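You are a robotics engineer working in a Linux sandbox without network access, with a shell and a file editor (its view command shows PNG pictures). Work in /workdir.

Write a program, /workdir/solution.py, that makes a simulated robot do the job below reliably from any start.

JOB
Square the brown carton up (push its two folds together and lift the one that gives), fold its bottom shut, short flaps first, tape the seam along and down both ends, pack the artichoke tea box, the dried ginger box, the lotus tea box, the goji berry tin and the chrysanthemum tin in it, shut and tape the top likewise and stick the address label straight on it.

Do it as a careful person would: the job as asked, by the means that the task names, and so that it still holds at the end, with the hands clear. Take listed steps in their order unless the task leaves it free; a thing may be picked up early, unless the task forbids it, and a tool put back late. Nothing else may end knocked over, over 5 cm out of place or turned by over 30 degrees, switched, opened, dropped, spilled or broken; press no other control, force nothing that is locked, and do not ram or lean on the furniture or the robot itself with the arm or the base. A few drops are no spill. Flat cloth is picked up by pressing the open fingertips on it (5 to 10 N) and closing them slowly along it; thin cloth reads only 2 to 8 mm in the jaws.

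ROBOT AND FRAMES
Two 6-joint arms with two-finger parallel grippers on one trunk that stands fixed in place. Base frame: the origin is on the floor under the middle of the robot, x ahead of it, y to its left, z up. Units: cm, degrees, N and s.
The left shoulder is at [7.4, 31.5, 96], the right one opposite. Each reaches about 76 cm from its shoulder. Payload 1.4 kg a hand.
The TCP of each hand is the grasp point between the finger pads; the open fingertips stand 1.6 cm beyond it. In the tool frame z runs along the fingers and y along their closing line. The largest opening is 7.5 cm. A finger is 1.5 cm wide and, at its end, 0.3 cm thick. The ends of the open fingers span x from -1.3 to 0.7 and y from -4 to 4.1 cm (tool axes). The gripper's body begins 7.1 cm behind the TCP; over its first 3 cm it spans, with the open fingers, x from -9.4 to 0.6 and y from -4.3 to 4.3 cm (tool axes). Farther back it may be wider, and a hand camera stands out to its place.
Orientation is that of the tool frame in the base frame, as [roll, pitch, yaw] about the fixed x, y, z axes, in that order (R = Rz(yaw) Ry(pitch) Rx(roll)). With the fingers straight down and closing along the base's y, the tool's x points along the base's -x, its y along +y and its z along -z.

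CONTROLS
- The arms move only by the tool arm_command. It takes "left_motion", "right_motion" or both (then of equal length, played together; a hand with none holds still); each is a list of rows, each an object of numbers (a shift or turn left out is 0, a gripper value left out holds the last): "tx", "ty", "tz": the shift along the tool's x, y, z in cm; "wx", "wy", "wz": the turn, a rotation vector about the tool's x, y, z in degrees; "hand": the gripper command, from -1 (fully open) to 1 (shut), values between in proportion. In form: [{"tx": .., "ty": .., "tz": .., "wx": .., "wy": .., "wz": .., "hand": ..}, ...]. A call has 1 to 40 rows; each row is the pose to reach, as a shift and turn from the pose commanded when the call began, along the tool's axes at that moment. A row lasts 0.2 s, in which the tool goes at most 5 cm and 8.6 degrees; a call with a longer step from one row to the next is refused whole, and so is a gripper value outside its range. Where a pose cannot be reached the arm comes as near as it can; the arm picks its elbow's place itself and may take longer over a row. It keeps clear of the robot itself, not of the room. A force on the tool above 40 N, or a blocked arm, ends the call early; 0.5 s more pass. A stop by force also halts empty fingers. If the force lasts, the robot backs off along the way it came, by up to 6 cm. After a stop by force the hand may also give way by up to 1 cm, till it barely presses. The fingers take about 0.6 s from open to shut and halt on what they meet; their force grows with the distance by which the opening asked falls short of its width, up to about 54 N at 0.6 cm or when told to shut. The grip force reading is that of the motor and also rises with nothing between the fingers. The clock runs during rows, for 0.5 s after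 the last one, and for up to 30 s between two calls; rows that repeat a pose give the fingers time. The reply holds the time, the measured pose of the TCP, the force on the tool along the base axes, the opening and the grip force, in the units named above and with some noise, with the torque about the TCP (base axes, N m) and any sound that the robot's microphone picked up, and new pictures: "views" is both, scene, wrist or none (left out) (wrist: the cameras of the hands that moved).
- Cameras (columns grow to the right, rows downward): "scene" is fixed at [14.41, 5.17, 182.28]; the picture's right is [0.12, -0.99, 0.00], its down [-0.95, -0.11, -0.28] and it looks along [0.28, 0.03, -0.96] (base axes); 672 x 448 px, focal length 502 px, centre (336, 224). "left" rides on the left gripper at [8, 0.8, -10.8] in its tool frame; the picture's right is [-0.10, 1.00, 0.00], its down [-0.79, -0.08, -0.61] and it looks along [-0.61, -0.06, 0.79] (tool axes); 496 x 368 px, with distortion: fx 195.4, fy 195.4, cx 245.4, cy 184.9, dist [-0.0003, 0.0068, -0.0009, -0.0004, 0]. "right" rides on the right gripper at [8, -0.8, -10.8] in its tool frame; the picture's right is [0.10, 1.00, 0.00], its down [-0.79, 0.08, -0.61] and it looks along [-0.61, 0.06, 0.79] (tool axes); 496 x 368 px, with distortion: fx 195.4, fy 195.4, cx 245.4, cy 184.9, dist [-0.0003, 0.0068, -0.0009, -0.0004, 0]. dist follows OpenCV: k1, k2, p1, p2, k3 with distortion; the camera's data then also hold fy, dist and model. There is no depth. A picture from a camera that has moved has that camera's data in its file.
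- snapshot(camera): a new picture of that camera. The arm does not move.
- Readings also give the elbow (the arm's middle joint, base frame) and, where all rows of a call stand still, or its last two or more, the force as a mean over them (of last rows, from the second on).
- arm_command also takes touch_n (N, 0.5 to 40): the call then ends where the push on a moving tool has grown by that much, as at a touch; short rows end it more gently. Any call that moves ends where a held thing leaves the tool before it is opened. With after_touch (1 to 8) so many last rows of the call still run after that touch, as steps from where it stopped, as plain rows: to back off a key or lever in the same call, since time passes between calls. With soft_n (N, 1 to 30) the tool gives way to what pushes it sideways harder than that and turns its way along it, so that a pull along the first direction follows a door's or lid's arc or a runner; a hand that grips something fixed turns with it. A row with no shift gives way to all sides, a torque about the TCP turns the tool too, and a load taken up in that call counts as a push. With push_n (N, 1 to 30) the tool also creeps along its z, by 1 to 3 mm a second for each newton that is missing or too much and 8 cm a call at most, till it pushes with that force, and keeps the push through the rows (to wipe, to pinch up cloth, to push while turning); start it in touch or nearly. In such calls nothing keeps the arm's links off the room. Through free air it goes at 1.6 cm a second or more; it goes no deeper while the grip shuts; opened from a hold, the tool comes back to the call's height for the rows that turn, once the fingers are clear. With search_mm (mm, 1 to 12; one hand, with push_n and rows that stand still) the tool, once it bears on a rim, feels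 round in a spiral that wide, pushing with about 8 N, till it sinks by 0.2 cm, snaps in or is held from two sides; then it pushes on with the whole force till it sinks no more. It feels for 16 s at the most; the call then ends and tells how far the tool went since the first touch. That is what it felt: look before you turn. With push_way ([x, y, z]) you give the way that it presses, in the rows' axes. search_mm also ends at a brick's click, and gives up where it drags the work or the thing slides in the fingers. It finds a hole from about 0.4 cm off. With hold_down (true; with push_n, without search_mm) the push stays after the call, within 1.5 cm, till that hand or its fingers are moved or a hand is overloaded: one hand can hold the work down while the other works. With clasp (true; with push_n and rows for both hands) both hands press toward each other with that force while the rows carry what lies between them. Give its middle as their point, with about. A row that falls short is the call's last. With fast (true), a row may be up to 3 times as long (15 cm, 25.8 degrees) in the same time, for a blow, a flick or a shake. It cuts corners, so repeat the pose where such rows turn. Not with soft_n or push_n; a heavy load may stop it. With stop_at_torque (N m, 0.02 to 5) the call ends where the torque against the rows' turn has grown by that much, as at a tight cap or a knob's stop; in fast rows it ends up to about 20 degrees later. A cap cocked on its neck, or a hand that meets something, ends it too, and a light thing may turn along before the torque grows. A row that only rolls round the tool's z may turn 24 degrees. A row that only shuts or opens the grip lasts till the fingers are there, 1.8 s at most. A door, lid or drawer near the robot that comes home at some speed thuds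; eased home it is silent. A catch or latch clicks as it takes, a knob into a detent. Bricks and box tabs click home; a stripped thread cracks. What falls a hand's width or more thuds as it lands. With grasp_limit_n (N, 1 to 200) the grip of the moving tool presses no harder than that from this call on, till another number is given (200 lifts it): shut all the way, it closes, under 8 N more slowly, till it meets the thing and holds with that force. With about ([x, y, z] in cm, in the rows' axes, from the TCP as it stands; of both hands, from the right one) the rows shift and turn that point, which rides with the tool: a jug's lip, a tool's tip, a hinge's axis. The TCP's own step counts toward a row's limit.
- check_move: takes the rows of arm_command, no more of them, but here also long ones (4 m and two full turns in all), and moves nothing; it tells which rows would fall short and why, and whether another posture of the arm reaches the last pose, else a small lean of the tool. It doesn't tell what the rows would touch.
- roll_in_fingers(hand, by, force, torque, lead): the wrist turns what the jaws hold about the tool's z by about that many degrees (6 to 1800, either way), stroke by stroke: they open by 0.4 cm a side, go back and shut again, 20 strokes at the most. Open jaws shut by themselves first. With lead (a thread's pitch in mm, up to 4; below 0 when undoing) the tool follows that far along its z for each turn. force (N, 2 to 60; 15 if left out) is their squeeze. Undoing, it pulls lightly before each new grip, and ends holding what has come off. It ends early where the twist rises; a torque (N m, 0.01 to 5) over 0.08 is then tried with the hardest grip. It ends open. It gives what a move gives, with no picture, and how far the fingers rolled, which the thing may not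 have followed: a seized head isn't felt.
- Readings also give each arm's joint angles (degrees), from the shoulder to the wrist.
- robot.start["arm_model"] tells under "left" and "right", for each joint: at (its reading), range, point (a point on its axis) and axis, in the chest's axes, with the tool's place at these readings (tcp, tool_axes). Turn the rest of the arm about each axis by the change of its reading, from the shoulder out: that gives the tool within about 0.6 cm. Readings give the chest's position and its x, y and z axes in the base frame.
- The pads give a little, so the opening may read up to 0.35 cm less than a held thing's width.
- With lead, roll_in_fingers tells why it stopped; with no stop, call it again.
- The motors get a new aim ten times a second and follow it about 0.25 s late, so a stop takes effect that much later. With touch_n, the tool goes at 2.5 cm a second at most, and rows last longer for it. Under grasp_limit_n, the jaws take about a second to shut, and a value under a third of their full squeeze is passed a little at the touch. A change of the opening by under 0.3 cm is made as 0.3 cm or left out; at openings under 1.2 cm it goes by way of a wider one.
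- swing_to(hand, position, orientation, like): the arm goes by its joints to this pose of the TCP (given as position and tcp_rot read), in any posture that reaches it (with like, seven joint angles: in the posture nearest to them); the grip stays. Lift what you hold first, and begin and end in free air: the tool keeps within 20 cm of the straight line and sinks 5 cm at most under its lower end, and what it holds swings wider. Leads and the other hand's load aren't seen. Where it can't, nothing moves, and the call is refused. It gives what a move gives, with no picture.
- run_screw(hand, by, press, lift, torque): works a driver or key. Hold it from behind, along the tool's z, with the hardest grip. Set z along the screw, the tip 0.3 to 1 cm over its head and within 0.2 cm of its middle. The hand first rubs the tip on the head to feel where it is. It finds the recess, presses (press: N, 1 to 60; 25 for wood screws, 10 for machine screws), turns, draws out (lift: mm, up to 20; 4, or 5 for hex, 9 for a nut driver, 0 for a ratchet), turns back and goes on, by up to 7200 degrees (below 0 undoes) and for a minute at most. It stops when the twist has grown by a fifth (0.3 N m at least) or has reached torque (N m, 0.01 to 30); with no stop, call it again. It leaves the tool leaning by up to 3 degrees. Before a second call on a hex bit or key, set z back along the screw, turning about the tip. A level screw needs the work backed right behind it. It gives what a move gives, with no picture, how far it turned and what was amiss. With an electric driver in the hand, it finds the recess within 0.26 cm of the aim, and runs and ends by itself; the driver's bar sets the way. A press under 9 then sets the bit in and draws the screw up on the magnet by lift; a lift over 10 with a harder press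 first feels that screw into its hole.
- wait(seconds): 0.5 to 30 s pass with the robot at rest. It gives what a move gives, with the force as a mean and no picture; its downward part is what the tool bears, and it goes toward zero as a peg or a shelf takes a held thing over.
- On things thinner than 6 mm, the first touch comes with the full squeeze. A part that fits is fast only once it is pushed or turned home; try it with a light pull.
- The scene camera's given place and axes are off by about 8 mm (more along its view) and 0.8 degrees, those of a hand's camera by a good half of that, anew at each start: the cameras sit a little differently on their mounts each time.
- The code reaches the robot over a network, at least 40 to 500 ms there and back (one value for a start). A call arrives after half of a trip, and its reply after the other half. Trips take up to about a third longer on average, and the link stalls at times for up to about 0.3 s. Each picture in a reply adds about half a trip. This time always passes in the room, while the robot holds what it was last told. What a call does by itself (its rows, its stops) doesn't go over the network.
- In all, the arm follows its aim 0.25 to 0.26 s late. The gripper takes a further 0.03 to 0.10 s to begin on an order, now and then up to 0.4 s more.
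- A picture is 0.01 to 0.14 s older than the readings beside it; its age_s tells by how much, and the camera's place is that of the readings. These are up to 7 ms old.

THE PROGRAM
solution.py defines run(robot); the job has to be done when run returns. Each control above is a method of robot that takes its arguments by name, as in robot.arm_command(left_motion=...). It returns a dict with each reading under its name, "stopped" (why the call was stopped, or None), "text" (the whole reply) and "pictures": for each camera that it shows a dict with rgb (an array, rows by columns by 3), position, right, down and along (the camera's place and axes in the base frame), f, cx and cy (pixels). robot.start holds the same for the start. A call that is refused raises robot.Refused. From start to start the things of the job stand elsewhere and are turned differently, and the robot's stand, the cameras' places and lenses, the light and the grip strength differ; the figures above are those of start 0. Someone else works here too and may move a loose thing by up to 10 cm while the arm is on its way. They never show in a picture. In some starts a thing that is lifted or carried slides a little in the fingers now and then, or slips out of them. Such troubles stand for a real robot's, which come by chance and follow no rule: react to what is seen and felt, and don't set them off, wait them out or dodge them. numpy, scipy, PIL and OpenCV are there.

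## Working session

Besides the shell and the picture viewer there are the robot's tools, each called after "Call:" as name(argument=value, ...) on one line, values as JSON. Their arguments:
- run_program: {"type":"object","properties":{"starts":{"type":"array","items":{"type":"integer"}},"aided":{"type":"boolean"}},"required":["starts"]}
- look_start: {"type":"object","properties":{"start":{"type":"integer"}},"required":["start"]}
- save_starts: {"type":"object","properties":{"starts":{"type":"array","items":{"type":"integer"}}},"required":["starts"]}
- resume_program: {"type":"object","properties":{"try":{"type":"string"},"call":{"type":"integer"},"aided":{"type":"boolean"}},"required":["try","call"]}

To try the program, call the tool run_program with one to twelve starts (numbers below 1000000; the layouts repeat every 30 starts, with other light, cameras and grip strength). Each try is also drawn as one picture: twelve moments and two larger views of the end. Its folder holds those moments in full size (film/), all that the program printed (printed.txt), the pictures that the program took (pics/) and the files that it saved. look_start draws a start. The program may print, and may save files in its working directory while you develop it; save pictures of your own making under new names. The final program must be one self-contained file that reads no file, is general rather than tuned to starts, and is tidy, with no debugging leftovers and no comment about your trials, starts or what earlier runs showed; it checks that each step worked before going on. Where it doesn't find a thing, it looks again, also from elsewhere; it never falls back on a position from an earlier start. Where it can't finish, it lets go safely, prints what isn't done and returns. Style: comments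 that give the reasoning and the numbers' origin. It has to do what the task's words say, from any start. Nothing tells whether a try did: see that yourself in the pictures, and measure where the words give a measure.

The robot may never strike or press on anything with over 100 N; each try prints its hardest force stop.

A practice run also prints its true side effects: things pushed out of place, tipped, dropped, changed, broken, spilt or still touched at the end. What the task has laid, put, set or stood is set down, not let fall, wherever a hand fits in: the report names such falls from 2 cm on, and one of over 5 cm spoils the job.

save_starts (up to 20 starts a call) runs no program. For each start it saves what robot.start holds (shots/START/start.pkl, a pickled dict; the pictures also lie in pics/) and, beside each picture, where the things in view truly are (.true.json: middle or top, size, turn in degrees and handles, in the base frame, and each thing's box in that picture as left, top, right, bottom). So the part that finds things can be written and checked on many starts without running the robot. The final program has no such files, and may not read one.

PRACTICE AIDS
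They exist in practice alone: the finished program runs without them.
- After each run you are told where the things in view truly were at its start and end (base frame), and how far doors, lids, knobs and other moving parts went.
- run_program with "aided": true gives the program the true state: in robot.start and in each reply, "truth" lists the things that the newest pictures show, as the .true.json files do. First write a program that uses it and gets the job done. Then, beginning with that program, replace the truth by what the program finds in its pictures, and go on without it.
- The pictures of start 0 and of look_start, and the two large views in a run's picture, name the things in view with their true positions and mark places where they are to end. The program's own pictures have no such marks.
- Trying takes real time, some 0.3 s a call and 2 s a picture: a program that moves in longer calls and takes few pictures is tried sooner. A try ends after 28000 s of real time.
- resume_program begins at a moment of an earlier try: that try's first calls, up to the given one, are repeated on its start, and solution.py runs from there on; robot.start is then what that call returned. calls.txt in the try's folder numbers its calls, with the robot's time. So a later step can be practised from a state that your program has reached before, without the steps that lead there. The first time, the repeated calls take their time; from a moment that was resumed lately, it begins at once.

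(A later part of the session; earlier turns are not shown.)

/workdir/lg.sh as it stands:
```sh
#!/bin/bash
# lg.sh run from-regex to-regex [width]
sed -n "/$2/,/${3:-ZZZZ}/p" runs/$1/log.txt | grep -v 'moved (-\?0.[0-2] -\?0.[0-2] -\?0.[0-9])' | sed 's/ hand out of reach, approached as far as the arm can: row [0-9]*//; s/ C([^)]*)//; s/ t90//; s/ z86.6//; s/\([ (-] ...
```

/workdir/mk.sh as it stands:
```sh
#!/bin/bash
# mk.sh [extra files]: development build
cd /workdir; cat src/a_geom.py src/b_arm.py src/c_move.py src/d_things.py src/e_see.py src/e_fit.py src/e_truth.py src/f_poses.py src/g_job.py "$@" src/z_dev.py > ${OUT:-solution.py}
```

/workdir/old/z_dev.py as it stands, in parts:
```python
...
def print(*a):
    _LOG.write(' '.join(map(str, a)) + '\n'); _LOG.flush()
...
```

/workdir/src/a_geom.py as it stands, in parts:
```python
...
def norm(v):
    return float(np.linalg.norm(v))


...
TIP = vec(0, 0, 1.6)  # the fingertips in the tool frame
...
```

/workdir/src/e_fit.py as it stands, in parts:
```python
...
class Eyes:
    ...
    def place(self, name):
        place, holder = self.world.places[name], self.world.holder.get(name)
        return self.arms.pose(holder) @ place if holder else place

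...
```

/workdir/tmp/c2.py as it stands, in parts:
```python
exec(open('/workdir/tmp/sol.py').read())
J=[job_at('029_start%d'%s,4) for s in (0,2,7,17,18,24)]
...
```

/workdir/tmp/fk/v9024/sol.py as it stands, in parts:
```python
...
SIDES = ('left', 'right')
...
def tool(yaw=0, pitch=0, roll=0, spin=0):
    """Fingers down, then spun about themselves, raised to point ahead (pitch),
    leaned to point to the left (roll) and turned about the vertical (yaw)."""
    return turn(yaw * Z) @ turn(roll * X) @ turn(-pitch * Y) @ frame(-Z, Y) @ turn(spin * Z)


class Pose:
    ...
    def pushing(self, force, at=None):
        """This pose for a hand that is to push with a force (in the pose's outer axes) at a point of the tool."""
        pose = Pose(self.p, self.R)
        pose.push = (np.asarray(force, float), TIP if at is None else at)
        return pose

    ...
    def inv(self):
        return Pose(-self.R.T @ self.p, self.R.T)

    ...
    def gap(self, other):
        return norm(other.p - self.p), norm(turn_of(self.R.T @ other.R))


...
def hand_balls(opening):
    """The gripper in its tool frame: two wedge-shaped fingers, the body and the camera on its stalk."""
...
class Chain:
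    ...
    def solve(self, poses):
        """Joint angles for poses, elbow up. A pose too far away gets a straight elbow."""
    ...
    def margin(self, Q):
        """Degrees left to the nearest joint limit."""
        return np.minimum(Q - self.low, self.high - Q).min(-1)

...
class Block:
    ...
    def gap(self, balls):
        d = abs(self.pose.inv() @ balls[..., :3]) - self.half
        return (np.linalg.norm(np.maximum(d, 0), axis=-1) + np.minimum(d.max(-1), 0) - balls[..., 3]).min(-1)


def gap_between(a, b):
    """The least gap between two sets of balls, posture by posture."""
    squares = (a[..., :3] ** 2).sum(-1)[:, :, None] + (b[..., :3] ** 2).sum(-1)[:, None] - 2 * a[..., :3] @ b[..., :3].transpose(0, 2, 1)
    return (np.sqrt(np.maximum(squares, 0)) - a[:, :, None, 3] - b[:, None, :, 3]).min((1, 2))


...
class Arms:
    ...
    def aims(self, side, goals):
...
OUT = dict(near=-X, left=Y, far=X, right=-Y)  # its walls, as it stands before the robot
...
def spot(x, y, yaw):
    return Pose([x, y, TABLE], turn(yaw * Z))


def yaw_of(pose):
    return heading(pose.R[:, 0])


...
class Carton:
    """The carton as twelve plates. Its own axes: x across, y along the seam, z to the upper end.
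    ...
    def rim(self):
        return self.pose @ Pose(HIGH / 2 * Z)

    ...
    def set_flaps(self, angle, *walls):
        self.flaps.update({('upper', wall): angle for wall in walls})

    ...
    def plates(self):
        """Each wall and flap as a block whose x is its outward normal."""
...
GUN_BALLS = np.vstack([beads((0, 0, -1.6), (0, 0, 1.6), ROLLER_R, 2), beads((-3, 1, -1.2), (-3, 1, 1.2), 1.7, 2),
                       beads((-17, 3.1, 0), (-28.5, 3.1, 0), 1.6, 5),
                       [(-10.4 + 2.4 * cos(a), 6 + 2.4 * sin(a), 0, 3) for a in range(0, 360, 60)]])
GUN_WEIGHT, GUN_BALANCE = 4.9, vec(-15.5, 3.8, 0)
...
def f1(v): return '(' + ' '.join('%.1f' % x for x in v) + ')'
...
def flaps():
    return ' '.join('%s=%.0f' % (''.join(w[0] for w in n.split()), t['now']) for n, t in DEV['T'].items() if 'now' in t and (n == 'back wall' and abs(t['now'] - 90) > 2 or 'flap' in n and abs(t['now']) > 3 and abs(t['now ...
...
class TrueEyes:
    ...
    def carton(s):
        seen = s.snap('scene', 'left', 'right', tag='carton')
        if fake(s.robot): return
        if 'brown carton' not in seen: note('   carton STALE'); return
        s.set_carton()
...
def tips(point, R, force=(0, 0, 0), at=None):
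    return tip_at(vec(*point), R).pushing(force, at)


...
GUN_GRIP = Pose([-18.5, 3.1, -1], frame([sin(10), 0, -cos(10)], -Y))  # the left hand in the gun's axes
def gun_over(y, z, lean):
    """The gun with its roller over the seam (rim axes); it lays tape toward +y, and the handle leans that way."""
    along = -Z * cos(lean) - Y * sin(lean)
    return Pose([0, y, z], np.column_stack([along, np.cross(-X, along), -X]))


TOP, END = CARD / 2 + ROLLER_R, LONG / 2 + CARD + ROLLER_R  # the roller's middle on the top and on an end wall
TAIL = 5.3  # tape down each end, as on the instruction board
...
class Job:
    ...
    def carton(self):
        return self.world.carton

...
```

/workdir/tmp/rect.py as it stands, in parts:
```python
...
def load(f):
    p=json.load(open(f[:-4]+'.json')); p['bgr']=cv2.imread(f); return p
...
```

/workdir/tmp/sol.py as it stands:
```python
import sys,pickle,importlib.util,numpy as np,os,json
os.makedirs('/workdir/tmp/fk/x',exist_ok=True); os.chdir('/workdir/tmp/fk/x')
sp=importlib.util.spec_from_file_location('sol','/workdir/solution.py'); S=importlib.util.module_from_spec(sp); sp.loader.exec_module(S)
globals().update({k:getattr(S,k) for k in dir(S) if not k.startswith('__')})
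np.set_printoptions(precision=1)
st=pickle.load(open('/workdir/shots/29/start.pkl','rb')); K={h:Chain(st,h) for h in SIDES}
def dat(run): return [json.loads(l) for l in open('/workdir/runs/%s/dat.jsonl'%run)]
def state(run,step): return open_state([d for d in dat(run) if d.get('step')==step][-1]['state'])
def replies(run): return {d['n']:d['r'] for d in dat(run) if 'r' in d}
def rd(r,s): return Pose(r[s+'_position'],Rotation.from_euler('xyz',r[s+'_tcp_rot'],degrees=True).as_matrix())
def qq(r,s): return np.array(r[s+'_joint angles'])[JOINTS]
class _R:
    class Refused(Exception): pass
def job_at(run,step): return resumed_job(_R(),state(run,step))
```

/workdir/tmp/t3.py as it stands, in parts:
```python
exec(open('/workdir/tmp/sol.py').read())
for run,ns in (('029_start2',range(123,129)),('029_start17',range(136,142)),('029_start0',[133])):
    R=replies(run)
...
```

```bash
cd /workdir; ./mk.sh /dev/null; cat tmp/fake.py | head -70; cat tmp/sub.py; python3 - <<'E'
exec(open('tmp/sol.py').read())
for pl in ((44,3,-36),(46,2,-34),(42,1,-40),(40,0,-45),(48,0,-30)):
  for up in (0,1):
    c=Carton(spot(*pl),False,90); c.flaps['lower','near']=90*up
    print(pl,up,*[ '%d:%s'%(lean,np.round(K['left'].solve([c.rim@gun_over(END,-TAIL,lean)@GUN_GRIP])[0][2:]).astype(int)) for lean in (52,65,75,85)])
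E
```

```text
"""offline stand-in: python tmp/fake.py STARTS [-v]: kinematics + clearance only"""
import sys,pickle,json,os,glob,importlib.util,numpy as np,re
d='/workdir/tmp/fk/%d'%os.getpid(); os.makedirs(d,exist_ok=True); os.chdir(d)
sp=importlib.util.spec_from_file_location('sol','/workdir/solution.py'); S=importlib.util.module_from_spec(sp); sp.loader.exec_module(S)
from scipy.spatial.transform import Rotation
S.STIFFNESS=S.STIFFNESS*1e4
class Refused(Exception): pass
def truth(n):
    L=lambda k:{t['name']:t for f in sorted(glob.glob('/workdir/shots/%d/pics/000_*.true.json'%k)) for t in json.load(open(f))['things']}
    T,N=L(n),L(29); sh=np.round((np.array(T['lotus tea box']['centre'])-N['lotus tea box']['centre'])/5)*5 if n not in(2,24) else np.array([-5*(n==2),0,0])
    for k in('red tape gun','brown carton',*S.GOODS):
        if k not in T: T[k]=dict(N[k],centre=(N[k]['centre']+sh).tolist())
    T['back wall']=dict(name='back wall',now=178)
    return [t for k,t in T.items() if not k.startswith('brown carton ')]
class FakeEyes:
    def __init__(s,robot,arms,world):
        s.arms,s.world,s.seen=arms,world,{}; s.T={t['name']:t for t in robot.start['truth']}
        s.mount={h:arms.read[h].inv()@S.View(h,robot.start['pictures'][h]).read for h in S.SIDES}
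    def survey(s):
        S.DEV['T']=dict(s.T); w=s.world; P=w.places
        for k in S.LOOSE: P[k]=S.thing_truth(k)
        P['address label']=S.Pose(P['address label'].p,S.turn(S.wrap(S.yaw_of(P['address label']),180)*S.Z)); P['label feeder']=P['address label']@S.FEEDER_PLACE
        P['table']=S.spot(*(np.round((P['tape gun'].p[:2]-[34.4,14.9])/5)*5+[29.9,47.5]),0); P['instruction board']=P['table']@S.Pose([37.8,-55.1,0])
        w.carton=S.carton_truth(S.Carton(S.spot(42,-6,0))); S.DEV['T']={}; return []
    def look_at_carton(s,*a,**k): s.arms.robot.t+=2; return True
    look_at=look_at_held=look_at_carton
    def doubt(s,*a,**k): pass
    save=restore=doubt
    place=S.Eyes.place
    def shows(s,m,p,n): s.k=getattr(s,'k',0)+1; return np.ones(len(p))
S.Eyes=FakeEyes; S.show_look=S.film=lambda *a:None; S.pack_state=lambda j:None; S.ATTEMPTS=1
class Fake:
    Refused=Refused; FAKE=1
    def __init__(s,n):
        s.start=pickle.load(open('/workdir/shots/%d/start.pkl'%n,'rb')); s.start['truth']=truth(n)
        s.K={h:S.Chain(s.start,h) for h in S.SIDES}; s.T={h:s.K[h].pose(np.array(s.start[h+'_joint angles'])[S.JOINTS]) for h in S.SIDES}; s.w={h:7.5 for h in S.SIDES}; s.t=0
        s.T={h:S.Pose(s.start[h+'_position'],Rotation.from_euler('xyz',s.start[h+'_tcp_rot'],degrees=True).as_matrix()) for h in S.SIDES}
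    def reply(s,text='',stopped=None):
        r=dict(s.start,text=text,stopped=stopped,clock=s.t); r.pop('truth')
        for h in S.SIDES:
            T=s.T[h]; r[h+'_position']=T.p.tolist(); r[h+'_tcp_rot']=Rotation.from_matrix(T.R).as_euler('xyz',degrees=True).tolist(); r[h+'_joint angles']=np.insert(s.K[h].solve([T])[0],2,0).tolist(); r[h+'_width']=s.w[h]
        return r
    def snapshot(s,camera): s.t+=.2; return s.reply()
    def wait(s,seconds): s.t+=seconds; return s.reply()
    def swing_to(s,**k): return s.reply()
    def arm_command(s,left_motion=None,right_motion=None,**kw):
        M={h:m for h,m in(('left',left_motion),('right',right_motion)) if m}; n=len(next(iter(M.values()))); W={}; B={}; w=s.job.world
        f=sys._getframe(); names=[]
        while f: names.append((f.f_code.co_name,f.f_lineno,f.f_locals)); f=f.f_back
        top=[x for x in names if x[2].get('self') is s.job][0]; travel=any(x[0]=='travel' for x in names)
        for h in S.SIDES:
            P=[s.T[h]@S.Pose([r['tx'],r['ty'],r['tz']],S.turn([r['wx'],r['wy'],r['wz']])) for r in M[h]] if h in M else [s.T[h]]*n
            for a,b in zip([s.T[h]]+P,P):
                dd,an=a.gap(b)
                if dd>5 or an>8.6: raise Refused('long row %s %.1f %.1f'%(h,dd,an))
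            s.T[h]=P[-1]
            if h in M and 'hand' in M[h][-1]:
                s.w[h]=(1-M[h][-1]['hand'])*3.75
                if s.w[h]==0 and not travel: s.w[h]={'stand_up':.3,'pinch':.3,'take_gun':2.2,'put_in':top[2].get('width'),'take_label':.02}.get(top[0],0)
            Q=s.K[h].solve(P); B[h]=s.K[h].body(Q,np.vstack([S.hand_balls(s.w[h]),s.job.arms.held[h]]))
            if h not in M: continue
            m=np.minimum(Q-s.K[h].low,s.K[h].high-Q).min(0); W['%s j%d'%(h[0],m.argmin()+1)]=(m.min(),4)
            near=[] if travel else {'put_in':[top[2].get('name')],'put_back':[top[2].get('name')],'take_gun':['tape gun'],'take_label':['address label','label feeder'],'label':['address label']}.get(top[0],[])
            for b in w.room(without=near): W['%s %s'%(h[0],'x'.join('%.0f'%v for v in b.half*2))]=min(W.get('%s %s'%(h[0],'x'.join('%.0f'%v for v in b.half*2)),(99,0)),(b.gap(B[h][:,4:]).min(),.5))
            if w.carton:
                W[h[0]+' table']=(w.table().gap(B[h][:,4:]).min(),1 if travel else -1.6)
                if travel: W[h[0]+' carton']=(min(b.gap(B[h][:,4:]).min() for b in w.carton.plates().values()),1)
        W['arms']=(S.gap_between(B['left'],B['right']).min(),3)
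        s.t+=.2*n+.8; bad=' '.join('%s=%.1f'%(k,v) for k,(v,lim) in W.items() if v<lim)
        return s.reply('CLEAR %s:%d%s '%(top[0],top[1],'T'*travel)+bad if bad else '')
def sub(p,*pairs):
    s=open(('/workdir/'+p if '/' in p else '/workdir/src/'+p)).read()
    for a,b in pairs:
        assert a in s,a
        s=s.replace(a,b)
    open(('/workdir/'+p if '/' in p else '/workdir/src/'+p),'w').write(s)
def between(p,a,b,new):
    s=open(('/workdir/'+p if '/' in p else '/workdir/src/'+p)).read(); i=s.index(a); j=s.index(b,i+1) if b else len(s)
    open(('/workdir/'+p if '/' in p else '/workdir/src/'+p),'w').write(s[:i]+new+s[j:])
(44, 3, -36) 0 52:[102 -34  38  44] 65:[ 97 -41  33  59] 75:[ 93 -49  31  71] 85:[ 89 -56  30  84]
(44, 3, -36) 1 52:[106 -47  38  44] 65:[ 98 -53  33  59] 75:[ 91 -58  31  71] 85:[ 84 -64  30  84]
(46, 2, -34) 0 52:[100 -34  41  45] 65:[ 95 -41  36  60] 75:[ 92 -48  34  71] 85:[ 87 -56  33  84]
(46, 2, -34) 1 52:[104 -47  41  45] 65:[ 96 -53  36  60] 75:[ 90 -58  34  71] 85:[ 82 -63  33  84]
(42, 1, -40) 0 52:[102 -33  37  44] 65:[ 97 -41  33  59] 75:[ 93 -48  30  71] 85:[ 89 -56  29  84]
(42, 1, -40) 1 52:[106 -47  37  44] 65:[ 98 -53  33  59] 75:[ 91 -58  30  71] 85:[ 84 -63  29  84]
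(40, 0, -45) 0 52:[100 -32  35  43] 65:[ 94 -39  30  58] 75:[ 90 -46  28  70] 85:[ 85 -54  27  83]
(40, 0, -45) 1 52:[104 -45  35  43] 65:[ 95 -51  30  58] 75:[ 88 -56  28  70] 85:[ 80 -61  27  83]
(48, 0, -30) 0 52:[102 -35  47  47] 65:[ 98 -44  42  61] 75:[ 95 -51  40  72] 85:[ 91 -58  38  84]
(48, 0, -30) 1 52:[106 -49  47  47] 65:[ 99 -55  42  61] 75:[ 93 -60  40  72] 85:[ 86 -66  38  84]
```

```bash
cd /workdir; grep -h "see carton" runs/029_start*/log.txt | grep -E "f\[(90|8[0-9]),90,(90|8[0-9]),90\]" | awk '{print $5,$6,$7,$8}' | cut -c1-30 | awk 'NR%4==1' | head -12; grep -h -A3 "== 2" runs/029_start*/log.txt | grep place; cat > tmp/b1.py <<'E'
exec(open('/workdir/tmp/sol.py').read())
import sys
rng=np.random.default_rng(int(sys.argv[1]))
cases=[]
for run in ('029_start0','029_start7','029_start18','029_start24','029_start2'):
    j=job_at(run,4)
    for up in (0,1):
        c=Carton(j.carton.place,False,90); c.flaps['lower','near']=90*up; c.set_flaps(90,*OUT)
        cases.append((j,c))
    print(run,f1([*c.place.p[:2],yaw_of(c.place)]))
gun=np.vstack([hand_balls(2.2), np.c_[GUN_GRIP.inv() @ GUN_BALLS[:, :3], GUN_BALLS[:, 3]]])
ST=[(-END-1.7,-4,-8,0,0),(-END,-4,-8,4,0),(-END,TOP+1,-5,0,0),(-10,TOP,0,0,5),(-5,TOP,10,1,5),(2,TOP,12,1,5),(10.5,TOP,35,1,5)]
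L=[]
for j,c in cases:
    a=j.arms; a.fault={s:np.zeros(6) for s in SIDES}; a.load['left']=GUN_WEIGHT*Z, GUN_GRIP.inv()@GUN_BALANCE
    g=GUN_GRIP.inv(); P=[c.rim@(gun_over(y,z,l)@GUN_GRIP).pushing((0,o,-d),g.p) for y,z,l,o,d in ST]
    L.append(a.chain['left'].body(a.chain['left'].solve(P+a.aims('left',P)),gun))
hb=hand_balls(0)
def score(v,show=False):
    x,y,yaw,pitch,roll,spin=v; out=[]
    for (j,c),lb in zip(cases,L):
        a=j.arms; k=a.chain['right']; R=tool(yaw,pitch,roll,spin)
        P=[c.rim@tips((x,y,.35+3),R),c.rim@tips((x,y,.35),R,-10*Z)]; P+=a.aims('right',P[1:]); Q=k.solve(P); B=k.body(Q,hb)
        m=k.margin(Q).min()/6; arms=min(gap_between(np.repeat(B[i:i+1],len(lb),0),lb).min() for i in (1,2))-1
        room=min(b.gap(B[:2,4:]).min() for b in j.world.room()); 
        body=np.c_[P[1]@hb[hb[:,2]<-3,:3],hb[hb[:,2]<-3,3]]; own=c.plates()['upper','far'].gap(body)+1
        out.append((m,arms,room,own))
    out=np.array(out)
    if show: print(np.round(v,1),out.min(0),np.median(out,0),Q[1])
    return np.minimum(out.min(1),3).mean()+out.min()
for v in ((6,-8,147,58,0,0),(6,0,131,58,0,0)): score(np.array(v,float),True)
for y0,y1 in ((-9,-6),(-1,1)):
    best=np.array([6,(y0+y1)/2,140,58,0,0.]); sb=score(best)
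    for sc in [2]*150+[1]*150+[.4]*150:
        v=best+rng.normal(0,sc,6)*[.3,1,8,5,5,15]; v[0]=np.clip(v[0],4.5,6.5); v[1]=np.clip(v[1],y0,y1); v[4]=0
        s=score(v)
        if s>sb: best,sb=v,s
    score(best,True)
E
(python3 tmp/b1.py 0 > tmp/o0.txt & python3 tmp/b1.py 1 > tmp/o1.txt; wait); cat tmp/o0.txt; tail -2 tmp/o1.txt
```

```text
(45.8 2.2 -40.4) sh88
(45.5 2.0 -39.0) sh88
(45.7 2.2 -38.7) sh88
(46.9 1.3 -38.7) sh88
(47.0 1.2 -38.6) sh88
(47.2 1.4 -38.3) sh89
(45.4 3.8 -35.4) sh88
(45.4 2.4 -37.8) sh89
(45.5 2.3 -38.1) sh90
(45.8 2.5 -38.8) sh90
(43.5 2.4 -32.7) sh89
place (44.5 1.9 -41.4) ease 1.3
place (43.3 1.8 -39.3) ease 0.8
place (45.6 0.7 -42.4) ease 0.8
place (44.5 1.9 -41.4) ease 1.3
place (44.5 1.9 -41.4) ease 1.3
place (43.7 2.2 -41.6) ease 0.4
029_start0 (45.8 2.2 -40.4)
029_start7 (43.6 2.3 -34.5)
029_start18 (46.9 1.3 -38.7)
029_start24 (45.5 2.6 -38.5)
029_start2 (46.0 3.0 -37.1)
[  6.  -8. 147.  58.   0.   0.] [-0.9 -2.1  1.2  4.2] [ 1.3 -1.4  6.2  4.2] [  13.5   51.8   68.1   70.3   32.6 -102. ]
[  6.   0. 131.  58.   0.   0.] [ 5.4 -1.8  5.5  3.8] [ 5.5 -1.   9.7  3.8] [ 19.6  48.7  75.   32.9  35.3 -62.1]
[  6.5  -6.  132.1  67.8   0.   61.5] [3.4 1.5 5.6 3.8] [3.5 1.7 9.5 3.8] [ 10.4  53.7  75.8  37.6  22.8 -14.6]
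[  6.5  -1.  130.8  82.7   0.   59.2] [1.2 0.2 2.2 3.2] [1.5 0.9 6.9 3.2] [12.2 60.2 80.3 -9.9 11.2 19.1]
[  6.5  -6.  131.5  75.6   0.   66.7] [2.1 1.5 4.3 3.5] [2.2 1.7 7.4 3.5] [ 8.9 55.6 79.3 28.2 15.1 -5.7]
[  6.5  -1.  131.2  79.7   0.   53.3] [1.6 0.1 2.9 3.3] [1.9 1.  8.2 3.3] [12.6 59.  76.9  5.  13.3  3.2]
```

```bash
cd /workdir; grep -B6 -A3 "would meet" runs/029_start7/log.txt | cut -c1-260 | head -30; cat >> tmp/b1.py <<'E'
E
sed -i 's/^for v in ((6,-8.*$/#/; /^for y0,y1/,$d' tmp/b1.py; cat tmp/b1.py > tmp/b2.py; cat >> tmp/b2.py <<'E'
def detail(v,f=10):
    x,y,yaw,pitch,roll,spin=v; print(v)
    for i in (0,3):
        (j,c),lb=cases[i],L[i]; a=j.arms; k=a.chain['right']; R=tool(yaw,pitch,roll,spin)
        P=[c.rim@tips((x,y,.35),R,-f*Z)]; P+=a.aims('right',P); Q=k.solve(P); B=k.body(Q,hb)
        print('  aim tip',f1(c.rim.inv()@(P[1]@TIP)),'q',f1(Q[0]),f1(Q[1]))
        for r in (0,1):
            o=[]
            for s in range(len(ST)):
                l=lb[s+r*len(ST)]; d=np.linalg.norm(l[:,None,:3]-B[r][None,:,:3],axis=2)-l[:,None,3]-B[r][None,:,3]; u,w=np.unravel_index(d.argmin(),d.shape); o.append('%.1f(%d,%d)'%(d.min(),u-len(l),w))
            print('  ',r,*o)
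for v in ((6,-8,147,58,0,0),(6,0,131,58,0,0),(6.5,-6,132,68,0,60),(6.5,-4,135,58,0,60),(6.5,-4,135,62,0,30)): detail(v)
E
python3 tmp/b2.py 0 | tail -35
```

```text
146  see carton q0.82/236  (43.5 2.4 -32.7) sh89 f[90,90,90,90] D(0.6 0.5 -0.3) t90 
   >> 147  right hand out of reach, approached as far as the arm can: row 9 (row 9: joint 4 at its end (1 is at the shoulder); short by 0.4 cm and 5.0 degrees)
   >> 148  right hand out of reach, approached as far as the arm can: row 1 (row 1: joint 4 at its end (1 is at the shoulder); short by 0.7 cm and 1.0 degrees)
   >> 149  right hand out of reach, approached as far as the arm can: row 3 (row 3: joint 4 at its end (1 is at the shoulder); short by 0.4 cm and 3.0 degrees)
155  see carton q0.69/195  (43.3 2.2 -33.6) sh89 f[90,90,90,90] D(0.7 0.8 0.6) t90 
158  see tape g q0.83/85  slid(0.2 0.0 0.1 -0.8 -0.1 0.8)
   >> 160  left hand out of reach, approached as far as the arm can: row 12 (row 12: the arm would meet the other arm; short by 1.8 cm and 0.0 degrees)
TROUBLE an arm was held up
   >> 163  right hand out of reach, approached as far as the arm can: row 3 (row 3: joint 4 at its end (1 is at the shoulder); short by 1.4 cm and 1.0 degrees)
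175  see carton q0.71/292  (43.4 2.3 -33.2) sh88 f[90,77,90,90] D(0.7 0.7 0.2) t90 
--
tape 0000000999900000099999 022111 000000
182  see tape g q0.92/155  (22.7 16.1 76.9 -90.8) D(0.9 0.2 0.0 -0.2)
   >> 186  right hand out of reach, approached as far as the arm can: row 18 (row 18: joint 4 at its end (1 is at the shoulder); short by 2.5 cm and 7.0 degrees)
   >> 189  right hand out of reach, approached as far as the arm can: row 1 (row 1: joint 4 at its end (1 is at the shoulder); short by 1.5 cm and 5.0 degrees)
194  see carton q0.68/199  (43.3 2.3 -33.4) sh89 f[90,90,90,90] D(0.7 0.8 0.4) t90 
197  see tape g q0.84/80  slid(0.1 -0.0 -0.1 -0.1 0.3 0.6)
   >> 199  left hand out of reach, approached as far as the arm can: row 12 (row 12: the arm would meet the other arm; short by 1.6 cm and 0.0 degrees)
TROUBLE an arm was held up
   >> 201  the right forearm leant on something, up to 5 N
   >> 202  right hand out of reach, approached as far as the arm can: row 3 (row 3: joint 4 at its end (1 is at the shoulder); short by 1.3 cm and 2.0 degrees)
--
   >> 225  right hand out of reach, approached as far as the arm can: row 17 (row 17: joint 4 at its end (1 is at the shoulder); short by 0.3 cm and 2.0 degrees)
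   >> 226  right hand out of reach, approached as far as the arm can: row 1 (row 1: joint 4 at its end (1 is at the shoulder); short by 0.4 cm and 2.0 degrees)
   >> 228  right hand out of reach, approached as far as the arm can: row 2 (row 2: joint 4 at its end (1 is at the shoulder); short by 1.2 cm and 2.0 degrees)
   >> 229  right hand out of reach, approached as far as the arm can: row 1 (row 1: joint 4 at its end (1 is at the shoulder); short by 1.1 cm and 6.0 degrees)
235  see carton q0.69/194  (43.3 2.3 -33.6) sh89 f[90,90,90,90] D(0.7 0.8 0.6) t90 
238  see tape g q0.84/76  slid(0.1 0.0 -0.1 -0.6 1.4 0.7)
   >> 240  left hand out of reach, approached as far as the arm can: row 12 (row 12: the arm would meet the other arm; short by 1.1 cm and 0.0 degrees)
TROUBLE an arm was held up
(6, -8, 147, 58, 0, 0)
  aim tip (6.9 -9.8 -4.0) q (12.6 42.0 68.1 76.2 32.2 -97.4) (12.6 45.0 69.8 75.2 39.7 -97.4)
   0 4.6(-7,5) 4.1(-45,33) 3.3(-1,33) 2.2(-2,33) 2.2(-5,33) 6.0(-5,43) 14.6(-5,48)
   1 3.0(-13,33) 1.0(-1,33) -0.5(-15,33) 2.7(-1,33) 3.3(-5,33) 7.3(-5,48) 16.5(-5,48)
  aim tip (6.7 -9.9 -3.8) q (13.2 49.6 72.5 72.5 33.2 -107.2) (13.2 52.5 73.9 70.2 40.4 -107.2)
   0 4.6(-16,2) 4.1(-45,33) 3.3(-1,33) 2.2(-2,33) 2.1(-5,33) 6.0(-5,43) 14.6(-5,48)
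   1 3.5(-13,33) 1.0(-1,33) -0.4(-15,33) 2.4(-1,33) 3.2(-5,33) 7.0(-5,48) 16.4(-5,48)
(6, 0, 131, 58, 0, 0)
  aim tip (6.1 -3.1 -5.5) q (18.8 39.6 74.0 39.9 36.3 -58.1) (18.8 43.1 76.3 44.1 42.7 -58.1)
   0 1.5(-7,6) 2.1(-7,6) 2.6(-30,7) 4.4(-30,8) 1.1(-1,33) 0.7(-5,33) 9.6(-5,48)
   1 1.2(-30,6) 2.0(-13,31) 0.1(-3,6) 3.7(-30,7) 1.4(-13,33) 2.7(-6,33) 12.5(-5,48)
  aim tip (5.8 -3.3 -5.0) q (19.7 45.7 80.2 34.1 34.3 -66.1) (19.7 49.1 82.2 37.3 41.2 -66.1)
   0 2.3(-7,6) 2.4(-7,6) 1.6(-7,5) 4.6(-30,7) 1.1(-1,33) 0.7(-5,33) 9.6(-5,48)
   1 0.3(-7,5) 1.8(-7,5) -0.1(-30,6) 3.3(-30,7) 1.4(-1,33) 2.4(-5,33) 12.2(-5,48)
(6.5, -6, 132, 68, 0, 60)
  aim tip (7.3 -7.4 -5.1) q (9.3 41.3 80.7 39.6 23.3 -10.1) (9.3 44.3 82.5 39.9 32.2 -12.1)
   0 5.4(-6,14) 5.3(-6,14) 6.3(-15,20) 4.7(-15,19) 3.6(-15,19) 7.8(-15,19) 15.6(-15,19)
   1 4.4(-15,32) 4.6(-15,20) 3.9(-4,5) 6.8(-15,21) 7.4(-15,19) 11.0(-5,33) 18.7(-5,33)
  aim tip (7.1 -7.7 -4.9) q (10.2 52.2 78.3 43.0 22.1 -23.0) (10.2 55.1 79.8 41.7 31.4 -25.0)
   0 5.2(-16,2) 5.3(-6,14) 6.3(-15,20) 4.7(-15,19) 3.6(-15,19) 7.8(-15,19) 15.5(-15,19)
   1 4.7(-15,32) 4.1(-15,19) 4.6(-4,5) 6.5(-15,21) 7.2(-15,19) 10.5(-5,33) 18.5(-5,33)
(6.5, -4, 135, 58, 0, 60)
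  aim tip (7.5 -5.6 -4.9) q (13.1 47.9 62.5 56.3 33.0 -14.2) (13.1 51.1 64.3 56.3 41.2 -16.1)
   0 4.2(-7,5) 5.1(-7,5) 5.3(-30,6) 5.9(-15,20) 3.5(-15,19) 6.1(-15,19) 13.2(-5,33)
   1 3.5(-30,5) 4.7(-15,21) 2.2(-4,5) 6.4(-13,32) 6.8(-15,19) 8.8(-6,33) 15.3(-5,33)
  aim tip (7.3 -5.9 -4.7) q (14.2 55.4 65.6 53.2 32.2 -23.1) (14.2 58.5 67.2 51.9 40.5 -25.0)
   0 3.5(-7,3) 4.6(-7,5) 4.7(-7,4) 5.9(-15,20) 3.5(-15,19) 6.1(-15,19) 13.1(-5,33)
   1 3.0(-7,4) 4.4(-15,20) 2.7(-4,3) 6.1(-13,32) 6.5(-15,19) 8.5(-6,33) 15.1(-5,33)
(6.5, -4, 135, 62, 0, 30)
  aim tip (7.2 -6.0 -4.9) q (13.4 42.6 71.1 50.2 29.2 -41.8) (13.4 45.8 73.1 51.4 37.2 -42.9)
   0 4.1(-7,5) 5.2(-7,5) 5.3(-30,6) 5.7(-15,20) 3.3(-15,19) 5.2(-5,33) 13.4(-5,33)
   1 3.7(-30,6) 4.4(-15,20) 2.5(-4,5) 5.9(-13,31) 5.6(-6,33) 6.3(-5,33) 15.3(-5,33)
  aim tip (7.0 -6.2 -4.6) q (14.3 50.7 73.6 48.7 28.2 -52.0) (14.3 53.8 75.3 48.5 36.4 -53.1)
   0 4.1(-7,5) 4.8(-7,5) 4.6(-7,5) 5.7(-15,20) 3.3(-15,19) 5.2(-5,33) 13.3(-5,33)
   1 2.9(-7,4) 3.9(-15,20) 2.9(-30,5) 5.6(-13,31) 5.1(-6,33) 6.0(-5,33) 15.3(-5,33)
```

```bash
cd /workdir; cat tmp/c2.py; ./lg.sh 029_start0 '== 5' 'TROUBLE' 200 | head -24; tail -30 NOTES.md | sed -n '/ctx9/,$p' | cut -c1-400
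```

```text
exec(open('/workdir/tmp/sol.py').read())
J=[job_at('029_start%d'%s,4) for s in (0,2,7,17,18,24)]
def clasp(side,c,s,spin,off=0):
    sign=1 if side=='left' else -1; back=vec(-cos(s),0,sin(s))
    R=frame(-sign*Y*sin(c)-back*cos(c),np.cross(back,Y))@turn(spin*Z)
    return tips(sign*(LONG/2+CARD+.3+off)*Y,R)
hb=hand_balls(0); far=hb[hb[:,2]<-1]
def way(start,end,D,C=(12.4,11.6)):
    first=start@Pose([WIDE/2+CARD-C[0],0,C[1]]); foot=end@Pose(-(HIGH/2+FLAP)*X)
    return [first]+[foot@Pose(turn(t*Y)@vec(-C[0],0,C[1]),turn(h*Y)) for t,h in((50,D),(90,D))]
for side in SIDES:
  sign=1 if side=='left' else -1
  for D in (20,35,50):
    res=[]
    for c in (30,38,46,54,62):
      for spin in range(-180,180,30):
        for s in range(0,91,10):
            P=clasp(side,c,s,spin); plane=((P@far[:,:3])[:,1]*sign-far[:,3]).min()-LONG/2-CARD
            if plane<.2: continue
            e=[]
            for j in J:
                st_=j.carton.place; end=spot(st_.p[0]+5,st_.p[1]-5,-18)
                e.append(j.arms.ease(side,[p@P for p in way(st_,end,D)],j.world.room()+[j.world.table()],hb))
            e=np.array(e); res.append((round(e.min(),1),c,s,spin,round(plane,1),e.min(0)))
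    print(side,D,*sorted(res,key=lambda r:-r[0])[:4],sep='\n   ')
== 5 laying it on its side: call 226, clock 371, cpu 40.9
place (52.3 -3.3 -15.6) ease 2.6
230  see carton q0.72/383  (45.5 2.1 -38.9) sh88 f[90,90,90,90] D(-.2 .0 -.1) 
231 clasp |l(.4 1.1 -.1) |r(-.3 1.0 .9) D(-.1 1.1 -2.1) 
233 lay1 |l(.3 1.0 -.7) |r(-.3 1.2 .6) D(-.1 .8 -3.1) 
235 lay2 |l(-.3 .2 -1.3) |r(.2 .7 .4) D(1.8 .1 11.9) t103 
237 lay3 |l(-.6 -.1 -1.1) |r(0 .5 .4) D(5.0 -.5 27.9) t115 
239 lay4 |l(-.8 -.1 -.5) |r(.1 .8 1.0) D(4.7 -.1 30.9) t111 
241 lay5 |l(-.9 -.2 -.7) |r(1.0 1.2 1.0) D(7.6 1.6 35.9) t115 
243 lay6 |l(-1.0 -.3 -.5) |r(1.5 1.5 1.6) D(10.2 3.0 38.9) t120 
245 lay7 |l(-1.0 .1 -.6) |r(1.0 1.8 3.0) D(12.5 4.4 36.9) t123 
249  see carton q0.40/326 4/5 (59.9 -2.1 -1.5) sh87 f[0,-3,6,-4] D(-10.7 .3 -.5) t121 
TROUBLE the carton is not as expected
```

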